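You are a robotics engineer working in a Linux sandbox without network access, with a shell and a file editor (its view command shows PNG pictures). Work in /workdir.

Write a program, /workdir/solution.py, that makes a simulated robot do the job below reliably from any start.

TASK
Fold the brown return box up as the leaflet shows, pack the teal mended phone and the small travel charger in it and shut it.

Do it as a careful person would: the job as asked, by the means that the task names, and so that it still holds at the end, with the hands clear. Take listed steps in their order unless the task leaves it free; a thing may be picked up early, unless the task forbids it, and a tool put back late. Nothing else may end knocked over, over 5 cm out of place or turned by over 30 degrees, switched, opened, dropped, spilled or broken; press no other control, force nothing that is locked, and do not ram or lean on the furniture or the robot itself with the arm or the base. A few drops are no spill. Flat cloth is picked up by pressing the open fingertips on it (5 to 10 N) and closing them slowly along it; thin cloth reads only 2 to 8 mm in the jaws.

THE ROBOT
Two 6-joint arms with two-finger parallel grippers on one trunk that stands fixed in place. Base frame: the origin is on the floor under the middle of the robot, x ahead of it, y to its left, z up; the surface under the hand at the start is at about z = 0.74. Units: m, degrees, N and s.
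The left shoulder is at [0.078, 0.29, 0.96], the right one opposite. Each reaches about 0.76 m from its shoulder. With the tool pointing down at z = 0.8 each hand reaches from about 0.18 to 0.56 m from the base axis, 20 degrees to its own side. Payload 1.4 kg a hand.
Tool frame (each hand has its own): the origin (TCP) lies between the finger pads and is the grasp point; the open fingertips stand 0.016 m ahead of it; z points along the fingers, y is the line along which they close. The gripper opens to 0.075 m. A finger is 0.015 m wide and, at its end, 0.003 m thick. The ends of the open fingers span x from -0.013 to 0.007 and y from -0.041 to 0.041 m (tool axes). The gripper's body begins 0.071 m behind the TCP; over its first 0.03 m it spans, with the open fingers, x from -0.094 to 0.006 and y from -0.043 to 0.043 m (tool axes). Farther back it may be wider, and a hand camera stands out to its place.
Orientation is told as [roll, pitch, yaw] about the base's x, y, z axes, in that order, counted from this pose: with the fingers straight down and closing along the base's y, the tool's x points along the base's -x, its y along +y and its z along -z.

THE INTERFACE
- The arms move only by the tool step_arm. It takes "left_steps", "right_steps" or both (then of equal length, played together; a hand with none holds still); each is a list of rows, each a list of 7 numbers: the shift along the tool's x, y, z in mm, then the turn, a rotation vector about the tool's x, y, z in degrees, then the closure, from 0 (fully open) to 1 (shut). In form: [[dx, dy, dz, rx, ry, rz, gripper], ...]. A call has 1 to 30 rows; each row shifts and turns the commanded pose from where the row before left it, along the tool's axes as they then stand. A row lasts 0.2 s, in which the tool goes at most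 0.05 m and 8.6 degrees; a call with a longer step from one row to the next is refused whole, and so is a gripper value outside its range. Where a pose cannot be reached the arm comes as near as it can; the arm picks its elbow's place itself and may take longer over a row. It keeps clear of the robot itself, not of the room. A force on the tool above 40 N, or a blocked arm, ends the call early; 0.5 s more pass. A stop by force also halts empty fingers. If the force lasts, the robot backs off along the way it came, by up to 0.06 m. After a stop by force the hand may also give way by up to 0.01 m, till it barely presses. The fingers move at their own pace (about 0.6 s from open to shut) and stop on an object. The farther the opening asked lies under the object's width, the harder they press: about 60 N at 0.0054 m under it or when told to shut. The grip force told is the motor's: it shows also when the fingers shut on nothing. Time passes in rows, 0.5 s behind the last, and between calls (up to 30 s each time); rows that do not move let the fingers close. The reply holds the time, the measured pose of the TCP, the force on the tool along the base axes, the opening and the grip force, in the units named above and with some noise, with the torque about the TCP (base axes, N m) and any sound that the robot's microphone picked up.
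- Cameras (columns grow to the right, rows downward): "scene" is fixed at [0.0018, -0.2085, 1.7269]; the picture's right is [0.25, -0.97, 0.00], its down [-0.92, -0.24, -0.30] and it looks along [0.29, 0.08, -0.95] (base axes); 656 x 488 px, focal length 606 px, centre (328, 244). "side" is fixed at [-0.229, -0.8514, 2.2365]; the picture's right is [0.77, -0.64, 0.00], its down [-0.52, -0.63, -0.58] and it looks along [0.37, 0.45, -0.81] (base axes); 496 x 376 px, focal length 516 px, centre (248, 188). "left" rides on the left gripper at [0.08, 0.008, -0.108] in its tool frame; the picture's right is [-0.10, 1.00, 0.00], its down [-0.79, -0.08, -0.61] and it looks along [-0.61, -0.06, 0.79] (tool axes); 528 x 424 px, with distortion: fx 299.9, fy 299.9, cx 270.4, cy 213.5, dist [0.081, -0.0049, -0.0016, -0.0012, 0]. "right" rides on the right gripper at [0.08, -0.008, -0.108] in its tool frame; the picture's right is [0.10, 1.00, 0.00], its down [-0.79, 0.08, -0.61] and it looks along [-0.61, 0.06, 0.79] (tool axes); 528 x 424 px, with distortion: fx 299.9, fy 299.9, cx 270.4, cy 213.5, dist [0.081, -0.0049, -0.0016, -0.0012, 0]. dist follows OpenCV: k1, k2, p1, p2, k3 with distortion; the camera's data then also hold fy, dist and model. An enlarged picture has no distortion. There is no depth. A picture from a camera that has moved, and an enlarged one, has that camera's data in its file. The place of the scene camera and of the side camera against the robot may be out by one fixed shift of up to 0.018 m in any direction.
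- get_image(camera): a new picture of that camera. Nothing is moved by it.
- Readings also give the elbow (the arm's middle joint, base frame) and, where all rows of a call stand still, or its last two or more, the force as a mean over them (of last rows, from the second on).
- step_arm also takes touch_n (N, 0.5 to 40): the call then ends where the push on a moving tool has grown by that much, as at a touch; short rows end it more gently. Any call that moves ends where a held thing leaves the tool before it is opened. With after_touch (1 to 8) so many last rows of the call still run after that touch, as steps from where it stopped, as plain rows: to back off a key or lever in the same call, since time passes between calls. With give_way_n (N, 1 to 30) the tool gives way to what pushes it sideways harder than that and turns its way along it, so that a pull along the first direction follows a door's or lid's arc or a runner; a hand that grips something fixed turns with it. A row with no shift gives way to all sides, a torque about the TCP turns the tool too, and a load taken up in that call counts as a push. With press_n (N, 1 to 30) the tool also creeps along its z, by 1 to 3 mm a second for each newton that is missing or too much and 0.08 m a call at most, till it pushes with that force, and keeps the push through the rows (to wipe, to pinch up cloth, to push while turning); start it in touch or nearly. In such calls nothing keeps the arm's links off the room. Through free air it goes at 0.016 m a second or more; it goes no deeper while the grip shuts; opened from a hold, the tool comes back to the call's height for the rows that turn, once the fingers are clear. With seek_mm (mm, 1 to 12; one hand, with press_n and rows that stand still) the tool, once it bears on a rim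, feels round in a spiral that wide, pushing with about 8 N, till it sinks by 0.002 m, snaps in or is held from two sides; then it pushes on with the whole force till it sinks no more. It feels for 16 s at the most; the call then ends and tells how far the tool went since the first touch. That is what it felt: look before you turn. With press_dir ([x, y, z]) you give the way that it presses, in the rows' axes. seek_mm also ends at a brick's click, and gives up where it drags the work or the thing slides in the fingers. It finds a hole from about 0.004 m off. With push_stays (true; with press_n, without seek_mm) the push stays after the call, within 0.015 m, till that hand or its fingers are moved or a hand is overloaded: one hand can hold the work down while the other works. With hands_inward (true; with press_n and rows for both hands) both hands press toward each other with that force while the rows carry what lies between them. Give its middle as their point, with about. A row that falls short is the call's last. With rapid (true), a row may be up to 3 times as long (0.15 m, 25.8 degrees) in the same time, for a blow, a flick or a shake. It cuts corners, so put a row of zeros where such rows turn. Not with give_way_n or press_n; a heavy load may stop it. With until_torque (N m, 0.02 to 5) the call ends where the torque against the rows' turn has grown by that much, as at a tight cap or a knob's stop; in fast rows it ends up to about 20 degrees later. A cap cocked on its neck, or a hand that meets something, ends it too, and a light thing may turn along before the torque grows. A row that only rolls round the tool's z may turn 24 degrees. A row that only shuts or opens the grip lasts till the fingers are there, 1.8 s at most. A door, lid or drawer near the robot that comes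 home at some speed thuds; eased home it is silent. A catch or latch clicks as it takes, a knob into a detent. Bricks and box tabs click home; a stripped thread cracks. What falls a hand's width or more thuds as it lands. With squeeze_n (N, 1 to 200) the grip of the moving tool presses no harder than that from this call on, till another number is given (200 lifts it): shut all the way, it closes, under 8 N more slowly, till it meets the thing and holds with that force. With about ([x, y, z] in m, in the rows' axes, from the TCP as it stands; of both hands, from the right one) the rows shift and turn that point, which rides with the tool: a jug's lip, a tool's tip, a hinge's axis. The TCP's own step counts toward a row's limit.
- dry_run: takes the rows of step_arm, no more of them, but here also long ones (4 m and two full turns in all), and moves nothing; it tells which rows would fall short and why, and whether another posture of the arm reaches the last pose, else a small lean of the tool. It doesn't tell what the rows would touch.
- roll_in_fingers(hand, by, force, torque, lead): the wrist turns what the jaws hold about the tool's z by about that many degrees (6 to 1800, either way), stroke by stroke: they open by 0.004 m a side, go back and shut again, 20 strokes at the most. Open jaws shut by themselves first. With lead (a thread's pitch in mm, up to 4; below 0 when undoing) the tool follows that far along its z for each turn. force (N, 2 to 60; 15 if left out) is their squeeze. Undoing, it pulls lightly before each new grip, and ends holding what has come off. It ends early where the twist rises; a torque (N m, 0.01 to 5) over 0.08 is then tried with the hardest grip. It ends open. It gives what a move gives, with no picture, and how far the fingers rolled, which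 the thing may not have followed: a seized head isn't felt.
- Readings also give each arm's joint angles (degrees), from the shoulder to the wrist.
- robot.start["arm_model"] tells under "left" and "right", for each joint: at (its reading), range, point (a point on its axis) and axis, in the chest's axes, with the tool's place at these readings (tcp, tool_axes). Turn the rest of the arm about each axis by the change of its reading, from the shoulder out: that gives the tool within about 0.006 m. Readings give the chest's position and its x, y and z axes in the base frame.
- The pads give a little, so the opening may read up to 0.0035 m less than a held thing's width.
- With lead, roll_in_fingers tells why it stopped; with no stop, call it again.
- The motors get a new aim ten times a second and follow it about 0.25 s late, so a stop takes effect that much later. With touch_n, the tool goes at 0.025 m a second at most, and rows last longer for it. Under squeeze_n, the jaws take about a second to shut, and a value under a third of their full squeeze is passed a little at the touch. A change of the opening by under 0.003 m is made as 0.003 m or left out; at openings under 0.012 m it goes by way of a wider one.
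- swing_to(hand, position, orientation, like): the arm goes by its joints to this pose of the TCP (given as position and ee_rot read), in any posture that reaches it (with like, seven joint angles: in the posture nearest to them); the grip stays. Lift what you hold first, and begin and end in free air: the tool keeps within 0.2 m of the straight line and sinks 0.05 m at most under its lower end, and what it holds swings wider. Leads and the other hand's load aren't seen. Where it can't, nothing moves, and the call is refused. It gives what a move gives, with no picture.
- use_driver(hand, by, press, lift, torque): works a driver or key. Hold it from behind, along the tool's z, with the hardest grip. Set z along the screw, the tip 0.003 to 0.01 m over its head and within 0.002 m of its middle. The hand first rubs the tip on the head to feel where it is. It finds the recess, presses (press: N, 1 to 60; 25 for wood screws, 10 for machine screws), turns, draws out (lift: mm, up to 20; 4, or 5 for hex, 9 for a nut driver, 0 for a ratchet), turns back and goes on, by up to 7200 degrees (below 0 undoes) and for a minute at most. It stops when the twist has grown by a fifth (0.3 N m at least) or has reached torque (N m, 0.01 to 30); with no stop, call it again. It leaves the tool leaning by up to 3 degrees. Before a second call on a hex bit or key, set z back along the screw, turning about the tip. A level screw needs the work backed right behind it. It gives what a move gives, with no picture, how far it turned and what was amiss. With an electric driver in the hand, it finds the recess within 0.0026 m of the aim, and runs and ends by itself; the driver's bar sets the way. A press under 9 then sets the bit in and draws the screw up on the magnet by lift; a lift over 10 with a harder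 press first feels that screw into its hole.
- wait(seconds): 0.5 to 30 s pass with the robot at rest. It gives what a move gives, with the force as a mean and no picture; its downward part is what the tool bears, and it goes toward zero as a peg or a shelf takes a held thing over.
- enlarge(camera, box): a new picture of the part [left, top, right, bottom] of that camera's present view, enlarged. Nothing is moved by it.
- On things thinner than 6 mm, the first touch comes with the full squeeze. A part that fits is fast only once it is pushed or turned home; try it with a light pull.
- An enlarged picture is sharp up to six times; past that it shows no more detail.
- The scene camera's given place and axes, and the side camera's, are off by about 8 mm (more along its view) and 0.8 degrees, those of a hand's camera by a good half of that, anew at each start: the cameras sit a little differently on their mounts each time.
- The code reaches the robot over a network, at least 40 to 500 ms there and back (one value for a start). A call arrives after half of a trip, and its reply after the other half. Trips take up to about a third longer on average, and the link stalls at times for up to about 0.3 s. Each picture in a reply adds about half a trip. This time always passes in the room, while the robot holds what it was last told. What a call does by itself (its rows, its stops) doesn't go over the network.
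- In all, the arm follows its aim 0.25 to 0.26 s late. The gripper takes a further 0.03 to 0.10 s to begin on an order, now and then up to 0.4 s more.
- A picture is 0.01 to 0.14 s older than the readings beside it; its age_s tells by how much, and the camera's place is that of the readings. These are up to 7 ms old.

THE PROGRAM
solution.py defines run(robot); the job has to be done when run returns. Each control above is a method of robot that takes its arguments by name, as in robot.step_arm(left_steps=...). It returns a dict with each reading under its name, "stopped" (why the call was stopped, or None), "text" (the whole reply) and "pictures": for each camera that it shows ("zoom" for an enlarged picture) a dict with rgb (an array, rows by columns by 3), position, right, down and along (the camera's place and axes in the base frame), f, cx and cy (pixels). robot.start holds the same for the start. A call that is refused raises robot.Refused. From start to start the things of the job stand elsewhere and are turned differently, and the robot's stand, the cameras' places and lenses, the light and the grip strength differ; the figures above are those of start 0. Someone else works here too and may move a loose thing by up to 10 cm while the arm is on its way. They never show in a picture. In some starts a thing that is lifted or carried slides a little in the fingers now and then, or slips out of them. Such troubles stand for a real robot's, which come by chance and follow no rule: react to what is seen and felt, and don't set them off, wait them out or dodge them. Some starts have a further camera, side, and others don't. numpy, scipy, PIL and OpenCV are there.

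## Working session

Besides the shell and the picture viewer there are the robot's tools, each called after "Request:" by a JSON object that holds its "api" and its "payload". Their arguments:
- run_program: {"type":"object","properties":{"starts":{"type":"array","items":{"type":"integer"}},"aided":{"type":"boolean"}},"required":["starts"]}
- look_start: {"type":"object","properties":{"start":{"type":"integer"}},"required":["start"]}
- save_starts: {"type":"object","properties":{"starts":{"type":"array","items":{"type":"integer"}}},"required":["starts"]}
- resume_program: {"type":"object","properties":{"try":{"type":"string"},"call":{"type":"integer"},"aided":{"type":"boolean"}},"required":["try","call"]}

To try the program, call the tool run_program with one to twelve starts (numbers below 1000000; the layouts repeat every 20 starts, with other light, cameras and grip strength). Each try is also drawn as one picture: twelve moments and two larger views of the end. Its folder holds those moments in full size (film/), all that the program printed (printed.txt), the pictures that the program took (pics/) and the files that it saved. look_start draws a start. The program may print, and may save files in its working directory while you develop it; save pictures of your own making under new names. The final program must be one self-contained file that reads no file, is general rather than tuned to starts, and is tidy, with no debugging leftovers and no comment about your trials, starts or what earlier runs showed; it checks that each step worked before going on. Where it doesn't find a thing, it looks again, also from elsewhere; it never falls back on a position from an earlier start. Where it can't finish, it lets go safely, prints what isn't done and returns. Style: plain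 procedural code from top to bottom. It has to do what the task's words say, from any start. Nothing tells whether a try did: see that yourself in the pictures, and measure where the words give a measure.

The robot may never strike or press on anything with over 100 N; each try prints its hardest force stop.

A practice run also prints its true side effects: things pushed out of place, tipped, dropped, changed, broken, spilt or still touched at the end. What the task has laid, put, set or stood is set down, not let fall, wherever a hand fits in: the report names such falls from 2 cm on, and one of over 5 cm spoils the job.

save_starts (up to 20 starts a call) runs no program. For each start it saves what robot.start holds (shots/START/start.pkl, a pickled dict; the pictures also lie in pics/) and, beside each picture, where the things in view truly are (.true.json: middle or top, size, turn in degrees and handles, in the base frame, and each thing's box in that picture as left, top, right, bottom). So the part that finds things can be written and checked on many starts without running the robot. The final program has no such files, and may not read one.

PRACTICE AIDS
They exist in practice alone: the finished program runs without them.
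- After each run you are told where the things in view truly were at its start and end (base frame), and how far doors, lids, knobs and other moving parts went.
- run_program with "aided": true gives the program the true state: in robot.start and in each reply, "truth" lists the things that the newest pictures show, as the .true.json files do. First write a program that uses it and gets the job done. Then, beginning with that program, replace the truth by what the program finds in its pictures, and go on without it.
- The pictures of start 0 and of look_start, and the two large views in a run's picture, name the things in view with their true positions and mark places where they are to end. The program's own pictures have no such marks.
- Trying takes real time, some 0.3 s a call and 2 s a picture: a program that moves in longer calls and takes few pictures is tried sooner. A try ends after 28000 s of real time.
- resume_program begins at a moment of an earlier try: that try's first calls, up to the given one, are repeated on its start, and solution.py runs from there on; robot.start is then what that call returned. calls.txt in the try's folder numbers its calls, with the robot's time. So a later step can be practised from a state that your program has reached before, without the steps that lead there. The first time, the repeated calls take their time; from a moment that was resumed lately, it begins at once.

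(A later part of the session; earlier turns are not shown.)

```bash
cd /workdir; ls; cat mk.sh; wc -l src/*.py; cat src/a_core.py
```

```text
__pycache__
mk.sh
pics
runs
shots
solution.py
src
src_078
src_108
start0
w
#!/bin/bash
cd /workdir/src; if [ $# = 0 ]; then set a_core.py b_see.py c_box.py c_fit.py d_move.py f_fold.py g_lid.py h_things.py dev.py e_cal.py i_run.py x.py; fi; cat "$@" > ../solution.py; python3 -m py_compile ../solution.py
  406 src/a_core.py
  366 src/b_see.py
   39 src/c_box.py
  156 src/c_fit.py
  195 src/d_move.py
  159 src/dev.py
   68 src/e_cal.py
  378 src/f_fold.py
  135 src/g_lid.py
  123 src/h_things.py
   91 src/i_run.py
    7 src/x.py
 2123 total
import itertools
import re

import cv2
import numpy as np
from scipy.optimize import least_squares
from scipy.spatial.transform import Rotation

HANDS = ("left", "right")
DEG = np.pi / 180
UP = np.array([0.0, 0.0, 1.0])
BOARD_Z = 0.746          # the top of the work board; the calibration ties both arms to this plane
CARD = 0.0028            # thickness of the card

S = {}                   # all that the program has learnt so far


class GiveUp(Exception):
    """One try at a step has failed."""


class Unfinished(Exception):
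    """The job cannot be finished."""


# ---------------------------------------------------------------- poses

def rx(a):
    c, s = np.cos(a), np.sin(a)
    return np.array([[1, 0, 0], [0, c, -s], [0, s, c]])


def ry(a):
    c, s = np.cos(a), np.sin(a)
    return np.array([[c, 0, s], [0, 1, 0], [-s, 0, c]])


def rz(a):
    c, s = np.cos(a), np.sin(a)
    return np.array([[c, -s, 0], [s, c, 0], [0, 0, 1]])


def rot(v):
    return cv2.Rodrigues(np.asarray(v, float))[0]


def rotvec(R):
    return Rotation.from_matrix(R).as_rotvec()


def frame(R=np.eye(3), p=(0, 0, 0)):
    T = np.eye(4)
    T[:3, :3] = R
    T[:3, 3] = p
    return T


def inv(T):
    return frame(T[:3, :3].T, -T[:3, :3].T @ T[:3, 3])


def nudge(x):
    return frame(rot(x[3:]), x[:3])


def carry(T, X):
    return np.asarray(X) @ T[:3, :3].T + T[:3, 3]


def shifted(T, d):
    return frame(T[:3, :3], T[:3, 3] + d)


def unit(v):
    return np.asarray(v, float) / np.linalg.norm(v)


def norm(v):
    return float(np.linalg.norm(v))


def wrap(a):
    return (a + np.pi) % (2 * np.pi) - np.pi


def yaw_of(T):
    return np.arctan2(T[1, 0], T[0, 0])


def between(A, B, t):
    return frame(A[:3, :3] @ rot(t * rotvec(A[:3, :3].T @ B[:3, :3])), A[:3, 3] + t * (B[:3, 3] - A[:3, 3]))


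def tool(fingers, camera_side):
    """Tool axes with the fingers along one direction and the hand camera toward another."""
    z = unit(fingers)
    x = unit(np.asarray(camera_side, float) - z * (z @ camera_side))
    return np.stack([x, np.cross(z, x), z], 1)


def toward(heading):
    return np.array([np.cos(heading * DEG), np.sin(heading * DEG), 0.0])


def leaning(heading, tilt, camera_heading):
    """Tool axes of a hand whose top leans toward one heading and whose camera stands toward another (degrees)."""
    return rot(np.cross(UP, toward(heading)) * tilt * DEG) @ tool(-UP, toward(camera_heading))


# ---------------------------------------------------------------- the arms

ARM_FOOT = {"left": np.array([0.06, 0.3, 0.96]), "right": np.array([0.06, -0.3, 0.96])}
SHOULDER, UPPER_ARM, FOREARM, FOREARM_BEND, WRIST = 0.02, 0.264, 0.2522, 13.76 * DEG, 0.074
TCP = np.array([0.044, 0, 0.1663])                       # from the wrist's middle, tool axes
TIP = frame(p=(0, 0, 0.016))                             # the fingertips, from the TCP
POINT_DOWN = np.diag([-1.0, 1.0, -1.0])
LOWEST = np.array([-120, -30, 22, -86, -84, -115]) * DEG
HIGHEST = np.array([120, 110, 165, 86, 84, 115]) * DEG
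STIFFNESS = np.array([80, 80, 80, 10, 10, 10.0])         # N m / rad
FRICTION = np.array([0.31, 0.3, 0.5, 0.51, 0.58, 0.6]) * DEG             # how far a joint trails its aim,
FRICTION_BY_LOAD = np.array([0, 0.083, 0.043, 0.32, 0.75, 0]) * DEG      # and how much farther for each N m of weight
WEIGHTS = np.array([14.7, 9.8, 4.9, 8.8])                # N, at the elbow, the wrist's two joints and the hand
FARTHEST_AIM = 0.135                                     # an arm that stays farther from its aim counts as blocked
BACKLASH = np.array([0.18, 0.07, 0.05, 0.0, 0.07, 0.1]) * DEG


def links(hand, q):
    """Shoulder, elbow, the wrist's two joints and the TCP's pose at the joint angles q."""
    A = rz(q[0])
    shoulder = ARM_FOOT[hand] + A[:, 0] * SHOULDER
    elbow = shoulder + A @ ry(q[1])[:, 2] * UPPER_ARM
    pitch = elbow + A @ ry(q[1] + q[2] - FOREARM_BEND)[:, 2] * FOREARM
    B = A @ ry(q[1] + q[2] + q[3])
    wrist = pitch + B[:, 2] * WRIST
    R = B @ rx(q[4]) @ rz(q[5])
    return shoulder, elbow, pitch, wrist, frame(R, wrist + R @ TCP)


def forward(hand, q):
    return links(hand, q)[4]


def inverse(hand, T):
    W = T[:3, 3] - T[:3, :3] @ TCP - ARM_FOOT[hand]
    turn = np.arctan2(W[1], W[0])
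    W, R = rz(-turn) @ W, rz(-turn) @ T[:3, :3]
    pitch = np.arctan2(R[0, 2], R[2, 2]) % (2 * np.pi)
    M = ry(-pitch) @ R
    x, z = W[0] - SHOULDER - WRIST * np.sin(pitch), W[2] - WRIST * np.cos(pitch)
    bend = np.arccos(np.clip((x * x + z * z - UPPER_ARM ** 2 - FOREARM ** 2) / (2 * UPPER_ARM * FOREARM), -1, 1))
    lift = np.arctan2(x, z) - np.arctan2(FOREARM * np.sin(bend), UPPER_ARM + FOREARM * np.cos(bend))
    bend += FOREARM_BEND
    return np.array([turn, lift, bend, pitch - lift - bend, np.arctan2(-M[1, 2], M[2, 2]), np.arctan2(-M[0, 1], M[0, 0])])


def foot_error(hand, fix):
    foot = frame(p=ARM_FOOT[hand])
    return foot @ nudge(fix[6:12]) @ inv(foot)


def true_tip(hand, q, side=0.0, fix=None):
    """Where the fingertips truly are at these motor angles; side tells where each joint sits in its play."""
    fix = S[hand]["fix"] if fix is None else fix
    return foot_error(hand, fix) @ forward(hand, q + fix[:6] - BACKLASH * side) @ TIP


def joints_for(hand, T):
    fix = S[hand]["fix"]
    return inverse(hand, inv(foot_error(hand, fix)) @ T @ inv(TIP)) - fix[:6]


def joints_in_range(hand, T):
    """Joint angles for this pose; where the arm is too short or the wrist too bent, the hand tilts about its fingertips."""
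    q = joints_for(hand, T)
    axis = rz(q[0])[:, 1]
    for tilt in np.arange(0.5, 40, 0.5):
        if q[2] > LOWEST[2] - DEG and q[3] < HIGHEST[3] + DEG:
            break
        q = joints_for(hand, frame(rot(-axis * tilt * DEG) @ T[:3, :3], T[:3, 3]))
    return np.clip(q, LOWEST - DEG, HIGHEST + DEG)


def camera_room(T):
    """How far the hand camera stays from the robot's shelf at this pose."""
    x, _, z = carry(T, (0.08, 0, -0.124))
    return max(x - 0.19, z - 0.9)


def slack(hand, T):
    """How far, in degrees, the nearest joint stays from its end at this pose; 4 mm of the camera's room count as a degree."""
    q = joints_for(hand, T)
    return min((q - LOWEST).min() / DEG, (HIGHEST - q).min() / DEG, camera_room(T) / 0.004)


def play_side(hand):
    return np.tanh((S[hand]["aim"] - S[hand]["q"]) / (0.2 * DEG))


def tip(hand):
    return true_tip(hand, S[hand]["q"], play_side(hand))


def give(hand, q, force, point=None):
    """How far the soft joints give when the hand pushes with this force at this point (the fingertips if None)."""
    T = true_tip(hand, q)
    own = np.zeros(3) if point is None else carry(inv(T), point)
    return np.array([carry(true_tip(hand, q + e * 1e-5), own) - carry(T, own) for e in np.eye(6)]) @ force / 1e-5 / STIFFNESS


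def friction(hand, q):
    def energy(q):
        _, elbow, pitch, wrist, T = links(hand, q)
        return WEIGHTS @ (elbow[2], pitch[2], wrist[2], carry(T, (-0.04, 0, -0.1))[2])

    return FRICTION + FRICTION_BY_LOAD * np.abs(np.array([energy(q + e * 1e-4) for e in np.eye(6)]) - energy(q)) / 1e-4


def read_pose(reply, hand):
    R = Rotation.from_euler("xyz", reply[hand + "_ee_rot"], degrees=True).as_matrix() @ POINT_DOWN
    return frame(R, reply[hand + "_position"])


def note(reply):
    S["reply"] = reply
    S["clicks"] = S.get("clicks", 0) + "".join(re.findall(r"heard:.*", reply["text"])).count("click")
    for hand in HANDS:
        S[hand]["q"] = inverse(hand, read_pose(reply, hand))
        S[hand]["width"] = reply[hand + "_width"]


def swing(hand, T):
    """A free move to an absolute pose, after which the arm's aim is known exactly."""
    q = joints_for(hand, T)
    pose = forward(hand, q)
    angles = Rotation.from_matrix(pose[:3, :3] @ POINT_DOWN).as_euler("xyz", degrees=True)
    note(S["robot"].swing_to(hand=hand, position=pose[:3, 3].tolist(), orientation=angles.tolist()))
    S[hand].update(aim=q, goal=T, astray=False, load=np.zeros(6))


def rows_between(hand, a, b, parts, grip):
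    poses = [forward(hand, q) for q in np.linspace(a, b, parts + 1)]
    steps = [inv(A) @ B for A, B in zip(poses, poses[1:])]
    return [[*(D[:3, 3] * 1000).tolist(), *(rotvec(D[:3, :3]) / DEG).tolist(), float(grip)] for D in steps]


def short_rows(text):
    """The numbers of the rows that a reply names as out of reach."""
    return [int(n) for rows in re.findall(r"(?:fall short|as far as the arm can): row ([\d, ]+)", text) for n in rows.split(",")]


def send(aims, grips=None, **options):
    """Play lists of joint aims, one row each, or more where a row would be too long."""
    count = max(len(a) for a in aims.values())
    done = 0
    while done < count:
        rows, owner = {hand: [] for hand in aims}, []
        for i in range(done, count):
            ends = {hand: a[min(i, len(a) - 1)] for hand, a in aims.items()}
            steps = [inv(forward(hand, S[hand]["aim"])) @ forward(hand, q) for hand, q in ends.items()]
            parts = int(max(max(norm(D[:3, 3]) / 0.045, norm(rotvec(D[:3, :3])) / (7.8 * DEG)) for D in steps)) + 1
            if owner and len(owner) + parts > 30:
                break
            for hand, q in ends.items():
                if grips and hand in grips:
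                    S[hand]["grip"] = grips[hand][min(i, len(grips[hand]) - 1)]
                rows[hand] += rows_between(hand, S[hand]["aim"], q, parts, S[hand]["grip"])
                S[hand]["aim"] = q
            owner += [i] * parts
        reply = S["robot"].step_arm(**{hand + "_steps": r for hand, r in rows.items()}, **options)
        note(reply)
        done = owner[-1] + 1
        if reply["stopped"]:
            if not S.get("quiet"): print("STOP", reply["stopped"][:70], reply["left_wrist_force"], reply["right_wrist_force"])
            others = {hand: [S[hand]["aim"]] * 3 for hand in HANDS if hand not in aims and S[hand]["load"].any()}
            for hand in HANDS:
                S[hand].update(aim=S[hand]["q"], astray=True)
            if "left the tool" not in reply["stopped"]:
                for hand in HANDS:
                    S[hand]["load"] = np.zeros(6)
                raise GiveUp(reply["stopped"])
            if others:
                send(others)
            done = owner[min(int(re.search(r"row (\d+)", reply["stopped"])[1]), len(owner)) - 1]
        elif short_rows(reply["text"]):
            print("SHORT", [l[:5] + l[58:] for l in reply["text"].splitlines() if "reach" in l])
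            for hand in aims:
                S[hand].update(aim=S[hand]["q"] + S[hand]["load"], astray=True)
            if max(map(float, re.findall(r"short by ([\d.]+) m", reply["text"])), default=1) > 0.012:
                raise GiveUp("a hand could not get to its place")


def aims_along(hand, poses, pushes=None):
    """Joint aims that lead the soft, rubbing joints through these poses; pushes lists (force, point) pairs for each."""
    arm = S[hand]
    side = np.clip((arm["aim"] - arm["q"] - arm["load"]) / friction(hand, arm["q"]), -1, 1)
    last, aims = arm["q"], []
    for i, T in enumerate(poses):
        q = joints_in_range(hand, T)
        arm["load"] = sum((give(hand, q, *p) for p in (pushes[i] if pushes else ())), np.zeros(6))
        side = np.clip(side + (q - last) / (0.12 * DEG), -1, 1)
        lead = (friction(hand, q) + BACKLASH) * side
        while norm((forward(hand, q + lead + arm["load"]) - forward(hand, q))[:3, 3]) > FARTHEST_AIM:
            arm["load"] = 0.97 * arm["load"]
        aims.append(np.clip(q + lead + arm["load"], LOWEST - DEG, HIGHEST + DEG))
        last = q
    arm["goal"] = poses[-1]
    return aims


def line(A, B, pace=0.02):
    turn = norm(rotvec(A[:3, :3].T @ B[:3, :3]))
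    n = int(max(norm(B[:3, 3] - A[:3, 3]) / pace, turn / (7 * DEG))) + 1
    return [between(A, B, (i + 1) / n) for i in range(n)]


def route(hand, stations, pace=0.02):
    poses, last = [], tip(hand)
    for T in stations:
        poses += line(last, T, pace)
        last = T
    return poses


def follow(hand, poses, pushes=None, grip=None, rest=0, **options):
    aims = aims_along(hand, poses, pushes)
    send({hand: aims + aims[-1:] * rest}, None if grip is None else {hand: np.atleast_1d(grip)}, **options)


def track(hand, poses, pushes, piece=3, most=7.0, grips=None, behind=1.0):
    """Follow a path against a load: after every few rows, what the joints lag behind is added to their aims.
    Where the fingertips are farther behind than is allowed, the path waits for them."""
    arm = S[hand]
    aims, extra = aims_along(hand, poses, pushes), np.zeros(6)
    limit = np.abs([give(hand, arm["q"], most * e) for e in np.eye(3)]).max(0) + 0.5 * DEG
    for i in range(0, len(poses), piece):
        part = aims[i:i + piece]
        T = poses[i + len(part) - 1]
        for gain in (0.7, 1, 1, 1, 1):
            send({hand: [a + extra for a in part]}, None if grips is None else {hand: grips[i:i + piece][-len(part):]})
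            extra = np.clip(extra + gain * (joints_for(hand, T) + BACKLASH * play_side(hand) - arm["q"]), -limit, limit)
            if S.get("trace"): trace(hand, T)
            lag, force = (T - tip(hand))[:3, 3], sum(f for f, _ in pushes[min(i + piece, len(poses)) - 1])
            if (lag @ unit(force) if norm(force) > 0.5 else norm(lag)) < behind:
                break
            part = part[-1:]
    arm["load"] = arm["load"] + extra


def ease_off(hand, poses):
    """Follow these poses while the push that the hand has built up fades away."""
    load = S[hand]["load"]
    aims = aims_along(hand, poses)
    send({hand: [a + load * share for a, share in zip(aims, np.linspace(1, 0, len(aims) + 1)[1:])]})


def settle(hand, T=None, within=0.0012, tries=3):
    """Correct the aim until the fingertips rest at T."""
    arm = S[hand]
    T = arm["goal"] = arm["goal"] if T is None else T
    for _ in range(tries):
        if norm(tip(hand)[:3, 3] - T[:3, 3]) < within:
            return True
        if norm(tip(hand)[:3, 3] - T[:3, 3]) > 0.014:
            peek("blocked", hand)
            raise GiveUp(f"something is in the way of the {hand} hand")
        error = joints_for(hand, T) + BACKLASH * play_side(hand) - arm["q"]
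        lead = (arm["aim"] - arm["q"] - arm["load"]) * np.sign(error)
        lead = np.sign(error) * np.maximum(lead, 0.75 * friction(hand, arm["q"]))
        off = np.abs(error) > np.array([0.06, 0.07, 0.08, 0.15, 0.15, 0.5]) * DEG
        rest = 0.5 * (arm["aim"] - arm["q"] - arm["load"])
        send({hand: [arm["q"] + arm["load"] + np.where(off, lead + error, rest)]})
    return norm(tip(hand)[:3, 3] - T[:3, 3]) < within


def go(hand, *stations, pace=0.03, grip=None, within=None):
    follow(hand, route(hand, stations, pace), grip=grip, rest=3 if within else 0)
    if within:
        settle(hand, within=within)


def push(hand, force, rows=3):
    """Push with the fingertips from where they are."""
    arm = S[hand]
    load = give(hand, arm["q"], force)
    aim = arm["q"] + load + friction(hand, arm["q"]) * np.clip(load / (0.5 * DEG), -1, 1)
    arm["load"] = load
    send({hand: list(np.linspace(arm["aim"], aim, rows + 1)[1:])})


def closure(width):
    return float(np.clip(1 - width / 0.075, 0, 1))


def set_grip(hand, closure, rows=3, **options):
    send({hand: [S[hand]["aim"]] * rows}, {hand: [closure]}, **options)


def begin(robot):
    S.clear()
    S["robot"] = robot
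    for hand in HANDS:
        S[hand] = dict(fix=FIX_GUESS.copy(), grip=0.0, load=np.zeros(6), astray=True, views=[], apexes=[])
    note(robot.start)
    for hand in HANDS:
        S[hand]["aim"] = S[hand]["q"]
        S[hand]["mount"] = inv(read_pose(robot.start, hand) @ TIP) @ camera_frame(robot.start["pictures"][hand])
```

```bash
cd /workdir; cat src/d_move.py
```

```text
# ---------------------------------------------------------------- ways of touching

def finger_corners(depth):
    """Corners of the shut fingers, from their end back to this depth (m)."""
    return np.vstack([corners((-6 - 0.9 * d, 6), (-2.3 - 0.18 * d, 2.3 + 0.18 * d), (-d,)) for d in (0, depth * 1000)])


def touching(R, point, way, depth=0.0):
    """The pose in which the shut fingers, coming along this way, just reach the plane through the point."""
    return frame(R, point - way * ((finger_corners(depth) @ R.T @ way).max() - 0.0007))


def drawn_back(T, distance):
    return T @ frame(p=(0, 0, -distance))


def least_slack(hand, poses):
    return min(slack(hand, T) for T in poses)


def is_clear(hand, poses):
    """Whether the arm can take these poses without meeting the robot's body or the other arm."""
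    keys = [poses[i] for i in np.unique(np.linspace(0, len(poses) - 1, 14).astype(int))]
    way = list(np.linspace(S[hand]["aim"], joints_in_range(hand, above(keys[0], 0.16)), 7)) + [joints_for(hand, T) for T in keys]
    rows = [rows_between(hand, a, b, 1, S[hand]["grip"])[0] for a, b in zip(way, way[1:])]
    text = S["robot"].dry_run(**{hand + "_steps": rows})["text"]
    if max(short_rows(text), default=0) > 6: print("   ", re.findall(r"fall short.*", text)[0][:230])
    return max(short_rows(text), default=0) <= 6


def best_of(hand, plans, enough=6):
    """The first of these lists of poses that keeps the joints well off their ends, else the one that comes nearest."""
    rated = sorted(((min(least_slack(hand, poses), enough), poses) for poses in plans), key=lambda pair: -pair[0])
    for margin, poses in rated:
        if margin > -1 and is_clear(hand, poses):
            return poses
    raise GiveUp(f"the {hand} hand cannot reach its work")


def travel(hand, *stations, grip=None):
    """Go through free air; the wrist turns joint by joint, so that it stays within its range."""
    poses, last = [], tip(hand)
    for T in stations:
        a, b = joints_in_range(hand, last), joints_in_range(hand, T)
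        n = int(max(np.abs(b - a).max() / (7 * DEG), norm(T[:3, 3] - last[:3, 3]) / 0.035)) + 1
        for t in np.arange(1, n + 1) / n:
            P = true_tip(hand, a + t * (b - a))
            poses.append(shifted(P, UP * max(0, last[2, 3] + t * (T[2, 3] - last[2, 3]) - P[2, 3])))
        last = T
    follow(hand, poses, grip=grip)


def above(T, height):
    return shifted(T, UP * max(0, BOARD_Z + height - T[2, 3]))


def come_to(hand, T, grip, height=0.09, within=0.0015):
    """Rise, cross over and come down on T."""
    go(hand, above(tip(hand), height))
    travel(hand, above(T, height), grip=grip)
    go(hand, T, pace=0.02, within=within)


def withdraw(hand, grip=None):
    go(hand, above(tip(hand), 0.16))
    travel(hand, park(hand), grip=grip)
    if S[hand]["astray"]:
        swing(hand, park(hand))


def pin(hand, point, leans, force=18):
    """Hold the card down at this point with the shut fingers."""
    poses = best_of(hand, ([shifted(touching(R, point, -UP), UP * z) for z in (0.008, 0, 0.07)] for R in leans))
    come_to(hand, poses[0], 1.0, 0.07, 0.002)
    forces = np.r_[0, 0, 0, np.linspace(2, force, 6)]
    way = [between(poses[0], poses[1], min(1, (i + 1) / 3)) for i in range(len(forces))]
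    follow(hand, way, [[(-UP * f, None)] for f in forces], rest=2)


def unpin(hand):
    T = tip(hand)
    ease_off(hand, [shifted(T, UP * z) for z in (0.001, 0.001, 0.002, 0.003)])
    go(hand, shifted(T, UP * 0.02), pace=0.01)


def turn_by_force(hand, poses, pushes, force, most):
    """Turn a panel with a push that grows till the crease yields; the path waits for the fingertip. Returns the push needed."""
    points = np.array([point for (_, point), in pushes])
    own, reached = carry(inv(poses[0]), points[0]), -1
    while force <= most:
        i = np.linalg.norm(points - carry(tip(hand), own), axis=1).argmin()
        if S.get("trace"): print(i, round(force, 1), end=" "); trace(hand, poses[i])
        if i == len(poses) - 1:
            return force
        force, reached = force + 0.7 * (i <= reached), max(i, reached)
        ahead = np.minimum([i + 1, i + 2], len(poses) - 1)
        follow(hand, [poses[k] for k in ahead], [[(unit(way) * force, point) for way, point in pushes[k]] for k in ahead])
    raise GiveUp("a crease does not yield")


def arc(H, R, angles, radii, along=0.0, depth=0.0):
    """Poses of the shut fingers against a panel's outer face as it turns about the crease H, and the face's normals."""
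    poses, normals = [], []
    for angle, radius in zip(angles, np.broadcast_to(radii, len(angles))):
        P = H @ frame(ry(-angle * DEG))
        poses.append(touching(R, carry(P, (radius, along, -CARD / 2)), P[:3, 2], depth))
        normals.append(P[:3, 2])
    return poses, normals


def leans_of(hand, way, tilts):
    """Tool axes that lean toward this heading with the fingers closing that way, or turned a little from it."""
    return [leaning(way + off, tilt, way + off + (90 if hand == "left" else -90))
            for tilt in tilts for off in (0, -15, 15, -28)]


def clear_hands():
    """Take the load off both hands, let go of the box and park them."""
    for hand in HANDS:
        if S[hand]["astray"] or norm(tip(hand)[:3, 3] - park(hand)[:3, 3]) > 0.03:
            for step in (lambda: ease_off(hand, [tip(hand)] * 2),
                         lambda: set_grip(hand, closure(S[hand]["width"] + 0.014 * (S[hand]["width"] > 0.001)), squeeze_n=200),
                         lambda: go(hand, drawn_back(tip(hand), 0.04), pace=0.01),
                         lambda: go(hand, shifted(above(tip(hand), 0.12), (max(0, 0.03 - camera_room(tip(hand))), 0, 0)), pace=0.015),
                         lambda: withdraw(hand)):
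                try:
                    step()
                except GiveUp:
                    continue


def expect(angles, *groups):
    """Note the angles that a step should leave behind, and which creases have to be searched for afterwards."""
    S["angles"].update(angles)
    S["touched"] += groups or [(name,) for name in angles]


def look_at_box(states, margin):
    X = np.vstack([slab_corners(panel_moves(state)).reshape(-1, 3) for state in states])
    return read_card(look_closely(np.vstack([X + d for d in corners((-margin, margin), (-margin, margin), (0,))])))


def look_from_above(state, hand):
    middle = slab_corners(panel_moves(state)).mean((0, 1))
    way = heading(middle - ARM_FOOT[hand])
    views = [viewpoint(hand, middle, leaning(way + 180, tilt, way + 180), 0.34) for tilt in (0, 10, 20, 30, 40)]
    T = max(views, key=lambda T: min(slack(hand, T), 8))
    travel(hand, T, grip=0.0)
    follow(hand, [T] * 2)
    picture = read_card(look(hand))
    withdraw(hand)
    return picture


def observe(before):
    """Find the box as the last step should have left it, or as it was before; look farther and from elsewhere if need be."""
    guesses, helpers = [box_state(), before], []
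    for margin, hand in ((25, None), (150, None), (25, "left"), (150, None), (25, "right")):
        picture = look_at_box(guesses, margin)
        if hand and (helpers or outline_match(picture, guesses[0])[0] < 0.9 or outline_match(picture, guesses[0])[1] < 0.7):
            helpers = [look_from_above(guesses[0], hand)]
        turns = range(-24, 25, 3) if margin < 100 else range(-180, 180, 5)
        pictures = [picture] + helpers * (margin < 100)
        states = [fit_state(pictures, shift_roughly(picture, guess, turns), S["touched"]) for guess in guesses]
        state = max(states, key=lambda state: agreement(pictures, state) + 40 * (state is states[0]))
        match, seen = outline_match(picture, state)
        report(pictures, state, match, seen)
        if margin < 100 and match > 0.9 and (seen > 0.7 or helpers):
            S["box"] = lying(state["x"] / 1000, state["y"] / 1000, state["yaw"] * DEG)
            S["angles"], S["touched"] = {name: state[name] for name in CREASES}, []
            return
        guesses = [{**guess, "x": state["x"], "y": state["y"], "yaw": state["yaw"]} for guess in [state] + guesses[:1]]
        if margin > 100:
            S["touched"] += [(name,) for name in CREASES if name not in S["caught"] and (name,) not in S["touched"]]
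    raise Unfinished("the box is not to be made out")


def until(what, done, step, tries=3):
    """Do a step and look at the outcome, again where it has not worked."""
    for _ in range(tries):
        if done():
            return
        S["before"] = box_state()
        try:
            step()
        except GiveUp as trouble:
            print(f"Could not {what} this time: {trouble}")
            clear_hands()
        S["what"] = what
        observe(S["before"])
        ckpt(str(S["robot"].n))
    if not done():
        raise Unfinished(f"could not {what}")
```

```bash
cd /workdir; cat src/f_fold.py
```

```text
# ---------------------------------------------------------------- the steps of the leaflet

def slide_path(start, end, about):
    """Box poses from one to the other, turning about a point of the box; the lid never sweeps across the board's middle."""
    turn = yaw_of(end) - yaw_of(start)
    a, b = carry(start, about), carry(end, about)
    n = int(max(abs(turn) / (4 * DEG), norm(b - a) / 0.008)) + 1
    return [frame(rz(yaw_of(start) + t * turn), a + t * (b - a)) @ frame(p=-np.asarray(about)) for t in np.linspace(0, 1, n + 1)]


def side_station(side):
    """Where the box lies along the board's left edge, with this side on the board and the other jutting over the edge."""
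    inside = 0.045 if max(S["angles"][name + " side"] for name in SIDES) > 45 else 0.068
    return station(-90, 0.38, inside) if side == "right" else station(90, 0.42, inside)


def drag_by_slot(goal):
    """Slide one fingertip over the card till it drops into a slot, and draw the flat blank along by it."""
    width = 0.05
    sweep = [(-0.051, 0.006), (-0.051, 0.003)] + [(v, 0.001) for v in (-0.051, -0.051)] + [(v, 0) for v in np.linspace(-0.052, -0.064, 9)]
    lead = frame(rz(np.clip(yaw_of(goal) - yaw_of(S["box"]), -7 * DEG, 7 * DEG)), (0, -0.0556, 0)) @ frame(p=(0, 0.0556, 0))
    way = slide_path(S["box"] @ frame(p=(0, -0.006, 0)), goal @ lead, (0, 0.04, 0))

    def plan(slot, camera, roll):
        R = tool((0, np.sin(roll), -np.cos(roll)), (camera, 0, 0))
        hold = frame(R, np.sign(roll) * np.array([0, np.cos(roll), np.sin(roll)]) * (width / 2 + 0.0012))
        return [S["box"] @ frame(p=(slot, v, z)) @ hold for v, z in sweep] + [B @ frame(p=(slot, -0.0556, -0.002)) @ hold for B in way]

    poses = best_of("left", (plan(slot, camera, roll * DEG) for roll in (8, -8, 15, -15, 22, -22) for slot in (0.045, -0.045) for camera in (1, -1)))
    come_to("left", poses[0], closure(width), within=0.001)
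    pushes = [[(in_section(force), None)] for force in [(0, 0), (0, -1), (0, -2)] + [(-1.5, -2.5)] * 9]
    track("left", poses[1:len(sweep)], pushes, most=3)
    peek("slot", "left")
    S["box"] = goal
    follow("left", poses[len(sweep):], [[(-UP * 3.5, None)]] * len(way), rest=2)
    unpin("left")
    withdraw("left")


def wall_holds():
    """Ways to hold the walls that stand by their faces, in the box's axes."""
    for side, s in SIDES.items():
        name = side + " side"
        if S["angles"][name] > 45:
            point = carry(placed(name, np.eye(4)), (s * 0.1035, -0.005, 0))
            for lean in {max(S["angles"][name], 72), max(S["angles"][name], 84)}:
                down = -(flat_crease(name) @ frame(ry(-lean * DEG)))[:3, 0]
                for camera, aside in ((1, 0), (-1, 0), (-1, 18), (1, 18))[:3 if S["angles"]["back"] > 20 else 4]:
                    yield frame(rx(-camera * aside * DEG) @ tool(down, (0, camera, 0)), point)
    if S["angles"]["inner"] > 75:
        for way in (0, 180):
            for aside in (0, 15, 30):
                yield frame(leaning(way, aside, way), (0, -0.0581, 0.02))


def slide_box(goal, width=0.032):
    """Take the box by a standing wall and slide it toward the goal, as far as one hold allows."""
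    way = slide_path(S["box"], goal, (0, 0, 0))
    options = []
    for hand in HANDS:
        for hold in wall_holds():
            poses = [drawn_back(way[0] @ hold, 0.035)] + [B @ hold for B in way]
            slacks = np.minimum.accumulate([slack(hand, T) for T in poses])
            count = (slacks > 5).sum()
            if count > 2:
                options.append((count, min(slacks[count - 1], 25), hand, poses[:count]))
    for _, _, hand, poses in sorted(options, key=lambda o: o[:2], reverse=True):
        if is_clear(hand, poses):
            break
    else:
        raise GiveUp("no hand can take hold of the box")
    come_to(hand, poses[0], closure(width), 0.15)
    go(hand, poses[1], pace=0.012, within=0.0015)
    set_grip(hand, 1.0, rows=5, squeeze_n=25)
    S["box"] = way[len(poses) - 2]
    follow(hand, [shifted(T, UP * 0.007) for T in poses[1:]] + line(shifted(poses[-1], UP * 0.007), poses[-1], 0.003), rest=2)
    set_grip(hand, closure(width - 0.005), rows=3, squeeze_n=200)
    go(hand, drawn_back(tip(hand), 0.04), pace=0.012)
    withdraw(hand)


def is_at(goal, within, turn):
    off = inv(goal) @ S["box"]
    return norm(off[:2, 3]) < within and abs(yaw_of(off)) < turn * DEG


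def bring_box(goal, within=0.008, turn=4):
    until("move the box", lambda: is_at(goal, within, turn), lambda: slide_box(goal), 5)


def station(yaw, x, inside):
    """A pose of the box by the board's left edge: its turn from the edge, its x, and how far in its middle lies."""
    return shifted(S["edge"] @ frame(rz(yaw * DEG), (x - 0.4, -inside, 0)), UP * CARD / 2)


def tip_up(point, R):
    """Press what juts over the board's edge down to the table, so that the blank's other end rises."""
    T = touching(R, point, -UP)
    come_to("left", shifted(T, UP * 0.005), 1.0)
    follow("left", [shifted(T, -UP * z) for z in (-0.002, 0, 0.002, 0.004, 0.006, 0.007)], [[(-UP * f, None)] for f in (0, 0, 1, 2, 3, 4)], rest=2)


def slip_under(name, R, radius):
    """With the panel's edge held up, bring the right hand's fingertips under it and set them on the board."""
    H = crease(name)
    way = [touching(R, carry(H, (r, 0, -CARD / 2 + z)), -UP) for r, z in ((radius + 0.03, 0.004), (radius, 0.003), (radius, -0.001))]
    come_to("right", way[0], 1.0)
    go("right", way[1], pace=0.006)
    follow("right", [way[2]] * 2, [[(-UP * f, None)] for f in (2, 4)], rest=1)


def raise_side(side):
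    """Get the right hand under a side and turn it up and well past upright, since it springs back."""
    name, other = side + " side", ("left" if side == "right" else "right") + " side"
    H = crease(name)
    out = heading(H[:3, 0])
    tip_up(carry(crease(other), (-0.009 if S["angles"][other] > 20 else 0.031, 0, CARD / 2)), leaning(out + 180, 5, out - 90))
    peek("tipped", "left")
    R = leaning(out, 50, out - 90)
    slip_under(name, R, 0.031)
    peek("under", "right")
    unpin("left")
    pin("left", carry(H, (-0.075, 0, CARD / 2)), leans_of("left", out + 180, (25, 35)))
    peek("pinned", "left", "right")
    angles = np.r_[np.arange(10, 147, 4), 146]
    poses, normals = arc(H, R, angles, 0.0305)
    expect({name: 70})
    track("right", poses, [[(n * 5 - H[:3, 0] * np.interp(a, (20, 50), (1.5, 0)), None)] for a, n in zip(angles, normals)])
    peek(name + " peak", "right")
    ease_off("right", poses[-5:15:-1])
    go("right", drawn_back(tip("right"), 0.05), pace=0.008)
    unpin("left")
    for hand in HANDS:
        withdraw(hand)


def fold_ear(side, end):
    """Sweep an ear round into the box with one finger, and pinch it against its side with the other, since it springs back."""
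    name, wall = f"{side} {end} ear", side + " side"
    peak = 168 if end == "back" else 152
    angles = np.r_[np.arange(min(S["angles"][name], 50) - 16, peak - 2, 6), peak, peak, peak]
    widths = np.interp(angles, (0, 70, 105, 150, 168), (0.014, 0.05, 0.05, 0.028, 0.0105))
    out, rear = crease(wall)[:3, 0], heading(S["box"][:3, 1])
    hinges = [crease(name, angles={wall: np.interp(a, (0, 40), (S["angles"][wall], 80))}) for a in angles]
    normals = [(H @ frame(ry(-a * DEG)))[:3, 2] for H, a in zip(hinges, angles)]

    def plan(lean, turn):
        poses = []
        for H, angle, width in zip(hinges, angles, widths):
            R = rot(np.cross(UP, out) * np.interp(angle, (30, 100), (lean, min(lean, 8))) * DEG)
            R = R @ leaning(rear, 32 if end == "back" else 20, rear + turn)
            radius = np.interp(angle, (40, 100), (0.037, 0.033))
            (T,), _ = arc(H, R, [angle], radius, -np.sign(H[2, 1]) * 0.002, np.interp(angle, (120, 168), (0.012, 0)))
            poses.append(shifted(T, R[:, 1] * np.sign(R[:, 1] @ out) * (width / 2 + 0.0012)))
        return [shifted(poses[0], normals[0] * (-0.014, -0.014, 0))] + poses

    start, *poses = best_of("left", (plan(lean, turn) for lean in (18, 10, 2, -6) for turn in (0, 15)))
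    come_to("left", start, closure(widths[0]), 0.075, 0.003)
    peek(name + " start", "left", "right")
    pushes = [[(n * np.interp(a, (-5, 15, 130, 165), (0, 2, 2, 0)), None)] for a, n in zip(angles, normals)]
    expect({name: 0.54 * peak}, (name,), (wall,))
    track("left", poses, pushes, most=3, grips=[closure(w) for w in widths], behind=0.01)
    peek(name + " peak", "left")
    back = np.nonzero(angles > 0.54 * peak - 12)[0][-4::-1]
    follow("left", [poses[i] for i in back], grip=[closure(w) for w in widths[back]])
    go("left", above(tip("left"), 0.06), pace=0.01)


def open_ears():
    return [(side, end) for end, least in (("back", 82), ("front", 76)) for side in SIDES if S["angles"][f"{side} {end} ear"] < least]


def fold_ears():
    ears = open_ears()
    for end, v in (("back", -82), ("front", -125)):
        sides = [side for side in SIDES if (side, end) in ears]
        if sides:
            pin("right", spot(0, v, 1.4), leans_of("right", heading(-S["box"][:3, 1]), (48, 55)), 20)
            for side in sides:
                fold_ear(side, end)
            withdraw("left")
            unpin("right")
    withdraw("right")


def side_hold(name, angle, lean=35, along=0.027):
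    """The left hand's pose when it holds a side at this angle, leaning toward the lid."""
    P = crease(name) @ frame(ry(-angle * DEG))
    back = S["box"][:3, 1]
    fingers = -P[:3, 0] * np.cos(lean * DEG) - back * np.sin(lean * DEG)
    return frame(tool(fingers, back), P[:3, 3] + P[:3, 0] * 0.019 + back * along)


def hold_upright(name, leans):
    """Take a side between the left hand's fingers and hold it upright."""
    angles = np.linspace(max(S["angles"][name], 74), 91, 5)
    poses = best_of("left", ([drawn_back(side_hold(name, angles[0], lean), 0.04)] + [side_hold(name, a, lean) for a in angles] for lean in leans))
    come_to("left", poses[0], closure(0.03))
    go("left", poses[1], pace=0.012, within=0.0015)
    set_grip("left", 1.0, rows=5, squeeze_n=40)
    follow("left", poses[2:], rest=2)
    settle("left")
    S["held"] = poses[-1]


def let_go():
    """Take the load off the left hand, open it and draw it back."""
    ease_off("left", [tip("left")] * 3)
    set_grip("left", closure(0.026))
    go("left", drawn_back(tip("left"), 0.045), pace=0.012)


def on_inner_wall(front, top, inner, radius):
    """A point (v, z in mm) of the inner wall at these crease angles, and the normal of the wall's inner face."""
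    angles = np.cumsum([front, top, inner]) * DEG
    point = np.array([-61.6, 0]) + np.array([39.1, 7, radius]) @ np.c_[-np.cos(angles), np.sin(angles)]
    return point, np.array([np.sin(angles[2]), np.cos(angles[2])])


def at_front(point, lean, offset=0.0, along=-30):
    """The right hand's pose, leaning outward, with the spot between its fingertips offset (mm) from this point."""
    out = heading(-S["box"][:3, 1])
    R = rot(np.cross(UP, toward(out)) * lean * DEG) @ leaning(out - 90, S["aside"], out - 90)
    across = S["box"][:3, :3] @ (0, np.cos(lean * DEG), np.sin(lean * DEG))
    return frame(R, spot(along, *point) + across * offset / 1000)


def in_section(vector):
    return S["box"][:3, :3] @ (0, *vector)


def lift_by_side(pitch):
    """With the left hand on a side, tilt the box so that its front (pitch below 0) or its lid comes off the board."""
    pivot = frame(S["box"][:3, :3], spot(0, -150 * np.sign(pitch)))
    go("left", pivot @ frame(rx(pitch * DEG)) @ inv(pivot) @ S["held"], pace=0.005, within=0.002)


def bear_down(force=12):
    way = line(tip("left"), S["held"], 0.005)
    follow("left", way + way[-1:] * 4, [[(-UP * f, None)] for f in np.r_[np.zeros(len(way)), np.arange(1, 5) * force / 4]], rest=1)


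def astride(keys, counts):
    """The right hand's way with its inner fingertip on the inner wall and the other outside the front wall.
    Each key holds the three crease angles, the tip's radius (mm), and the hand's lean and opening (mm)."""
    rows = np.vstack([keys[:1]] + [np.linspace(a, b, n + 1)[1:] for a, b, n in zip(keys, keys[1:], counts)])
    poses, pushes = [], []
    for *state, radius, lean, width in rows:
        point, normal = on_inner_wall(*state, radius)
        poses.append(at_front(point - normal * 2.2, lean, -width / 2 - 1))
        pushes.append([(in_section(normal) * 2.4, at_front(point - normal * 2.2, lean)[:3, 3])])
    return poses, pushes, [closure(row[5] / 1000) for row in rows]


def raise_front():
    """Push the front wall up against the held side's edge, and bend its top in over the ears."""
    S["aside"] = 15
    while S["aside"] < 30 and slack("right", at_front((-53, 20), 0)) < 18:
        S["aside"] += 7.5
    lift_by_side(-5)
    low = 2 + 5 * np.sin(S["aside"] * DEG)
    come_to("right", at_front((-170, low + 2), 52), 1.0)
    go("right", at_front((-130, low), 52), pace=0.006)
    peek("under", "right")
    bear_down()
    poses, pushes, grips = astride([(8, 0, 0, 22, 52, 0), (48, 5, 5, 20, 50, 0), (80, 6, 5, 19, 42, 44), (90, 6, 5, 19, 38, 44)], (9, 8, 3))
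    track("right", poses, pushes, grips=grips, most=4)


def bend_top():
    S["box"] = shifted(S["box"], S["box"][:3, 1] * ((tip("left") - S["held"])[:3, 3] @ S["box"][:3, 1]))
    poses, pushes, _ = astride([(91, 6, 5, 19, 38, 44), (91, 16, 12, 19, 33, 44), (91, 58, 12, 19, 14, 44), (90, 72, 13, 19, 11, 44)], (3, 9, 3))
    S["push"] = turn_by_force("right", poses, pushes, 3.5, 14)


def roll_front():
    """Press the wall's top down over the ears, and squeeze the inner wall against the outer one."""
    poses, pushes, _ = astride([(90, 72, 13, 19, 11, 44), (90, 84, 14, 20, 10, 44)], (3,))
    turn_by_force("right", poses, pushes, S["push"], 18)
    ease_off("left", [tip("left")] * 2)
    go("left", shifted(tip("left"), -S["box"][:3, 0] * 0.012), pace=0.01)
    go("left", drawn_back(tip("left"), 0.06))
    peek("capped", "right")
    ckpt("capped")
    slope_down()


def slope_down():
    poses, pushes, grips = astride([(90, 86, 14, 20, 10, 44), (90, 94, 14, 21, 6, 31)], (3,))
    follow("right", poses[1:], [[(unit(way) * S["push"], point)] for (way, point), in pushes[1:]], grips[1:])
    low = at_front((-49, 3 + 6 * np.sin(S["aside"] * DEG)), 0)
    for force in (3, 6, 10, 15):
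        way = line(tip("right"), low, 0.003)
        follow("right", way, [[(-UP * f, None)] for f in np.linspace(S["push"], force, len(way) + 1)[1:]], rest=1)
        if tip("right")[2, 3] < low[2, 3] + 0.002:
            break
    peek("sloped", "right")
    ease_off("right", [frame(low[:3, :3], (*tip("right")[:2, 3], low[2, 3]))] * 2)
    for force in (25, 35, 45, 60):
        set_grip("right", 1.0, rows=8, squeeze_n=force)
        peek(f"squeeze {force} {S['right']['width'] * 1000:.1f}", "right")
        if S["right"]["width"] < 0.0105:
            break
        set_grip("right", closure(S["right"]["width"] + 0.004), squeeze_n=force)
    else:
        raise GiveUp("the inner wall does not go down")
    set_grip("right", closure(0.013), rows=4, squeeze_n=15)
    set_grip("right", 1.0, rows=6, squeeze_n=15)
    peek("squeezed", "right")


def press_tabs_home():
    """While the right hand keeps the double wall shut, the left presses on its top till the tabs click into the slots."""
    held = tip("right")
    along = unit(np.cross(held[:3, 1], UP))
    along *= np.sign(along @ S["box"][:3, 0])
    middle = held[:3, 3] + along * ((S["box"][:3, 3] - held[:3, 3]) @ along)
    inward = np.cross(UP, along)
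    for off in (0.0, -0.0025, 0.0025):
        ridge = np.r_[(middle + along * 0.052 + inward * off)[:2], BOARD_Z + 0.0415]
        T = touching(leaning(heading(along) + 75, 45, heading(along) + 180), ridge, -UP)
        go("left", above(shifted(tip("left"), inward * 0.03), 0.09))
        travel("left", above(shifted(T, inward * 0.05), 0.09), grip=1.0)
        go("left", shifted(T, UP * 0.008), pace=0.015, within=0.0015)
        follow("left", line(tip("left"), T, 0.003) + [T] * 3, [[(-UP * f, None)] for f in np.linspace(0, 8, len(line(tip("left"), T, 0.003)) + 3)], rest=1)
        for hand, force in (("left", 16), ("left", 24), ("right", 7), ("left", 29), ("right", 13), ("left", 33), ("right", 18)):
            if tip("left")[2, 3] < T[2, 3] - 0.013 or S["clicks"] >= 2:
                break
            follow(hand, [T if hand == "left" else held] * 2, [[(-UP * force, None)]] * 2, rest=1)
            peek(f"press {hand} {force}", "left", "right")
        ease_off("right", [held] * 2)
        unpin("left")
        if S["clicks"] >= 2:
            return


def push_side(name, along=0.044):
    """Push a side upright from outside with the left hand's shut fingers."""
    H = crease(name)
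    back = heading(S["box"][:3, 1])
    sense = np.sign(H[:3, 1] @ S["box"][:3, 1])
    angles = np.r_[np.arange(50, 93, 6), 92, 92]
    poses = best_of("left", (arc(H, leaning(back, lean, camera), angles, 0.029, sense * along, 0.012)[0]
                             for lean in (44, 36) for camera in (back, back + 20, back + 45)))
    aside = S["box"][:3, 1] * 0.03
    go("left", above(shifted(tip("left"), aside), 0.075))
    travel("left", above(shifted(poses[0], aside), 0.075), grip=1.0)
    go("left", above(poses[0], 0.05), poses[0], pace=0.02, within=0.003)
    track("left", poses, [[(-H[:3, 0] * np.interp(a, (65, 80, 92), (0, 1.5, 1.5)), None)] for a in angles], most=2)


def fold_front():
    S["clicks"] = 0
    expect({}, ("front", "top", "inner"), *((f"{side} {part}",) for side in SIDES for part in ("side", "front ear")))
    hold_upright("right side", (35, 30))
    raise_front()
    ckpt("upright")
    finish_front()


def finish_front():
    bend_top()
    peek("raised", "right")
    let_go()
    push_side("left side")
    peek("pushed", "right")
    ckpt("pushed")
    roll_front()
    ckpt("squeezed")
    press_tabs_home()
    locked = {"front": 90, "top": 89, "inner": 91, "left side": 89, "right side": 89, "left front ear": 90, "right front ear": 90}
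    S["angles"].update(locked)
    if S["clicks"]:
        S["caught"], S["touched"] = set(locked), []
    withdraw("left")
    release_front()
```

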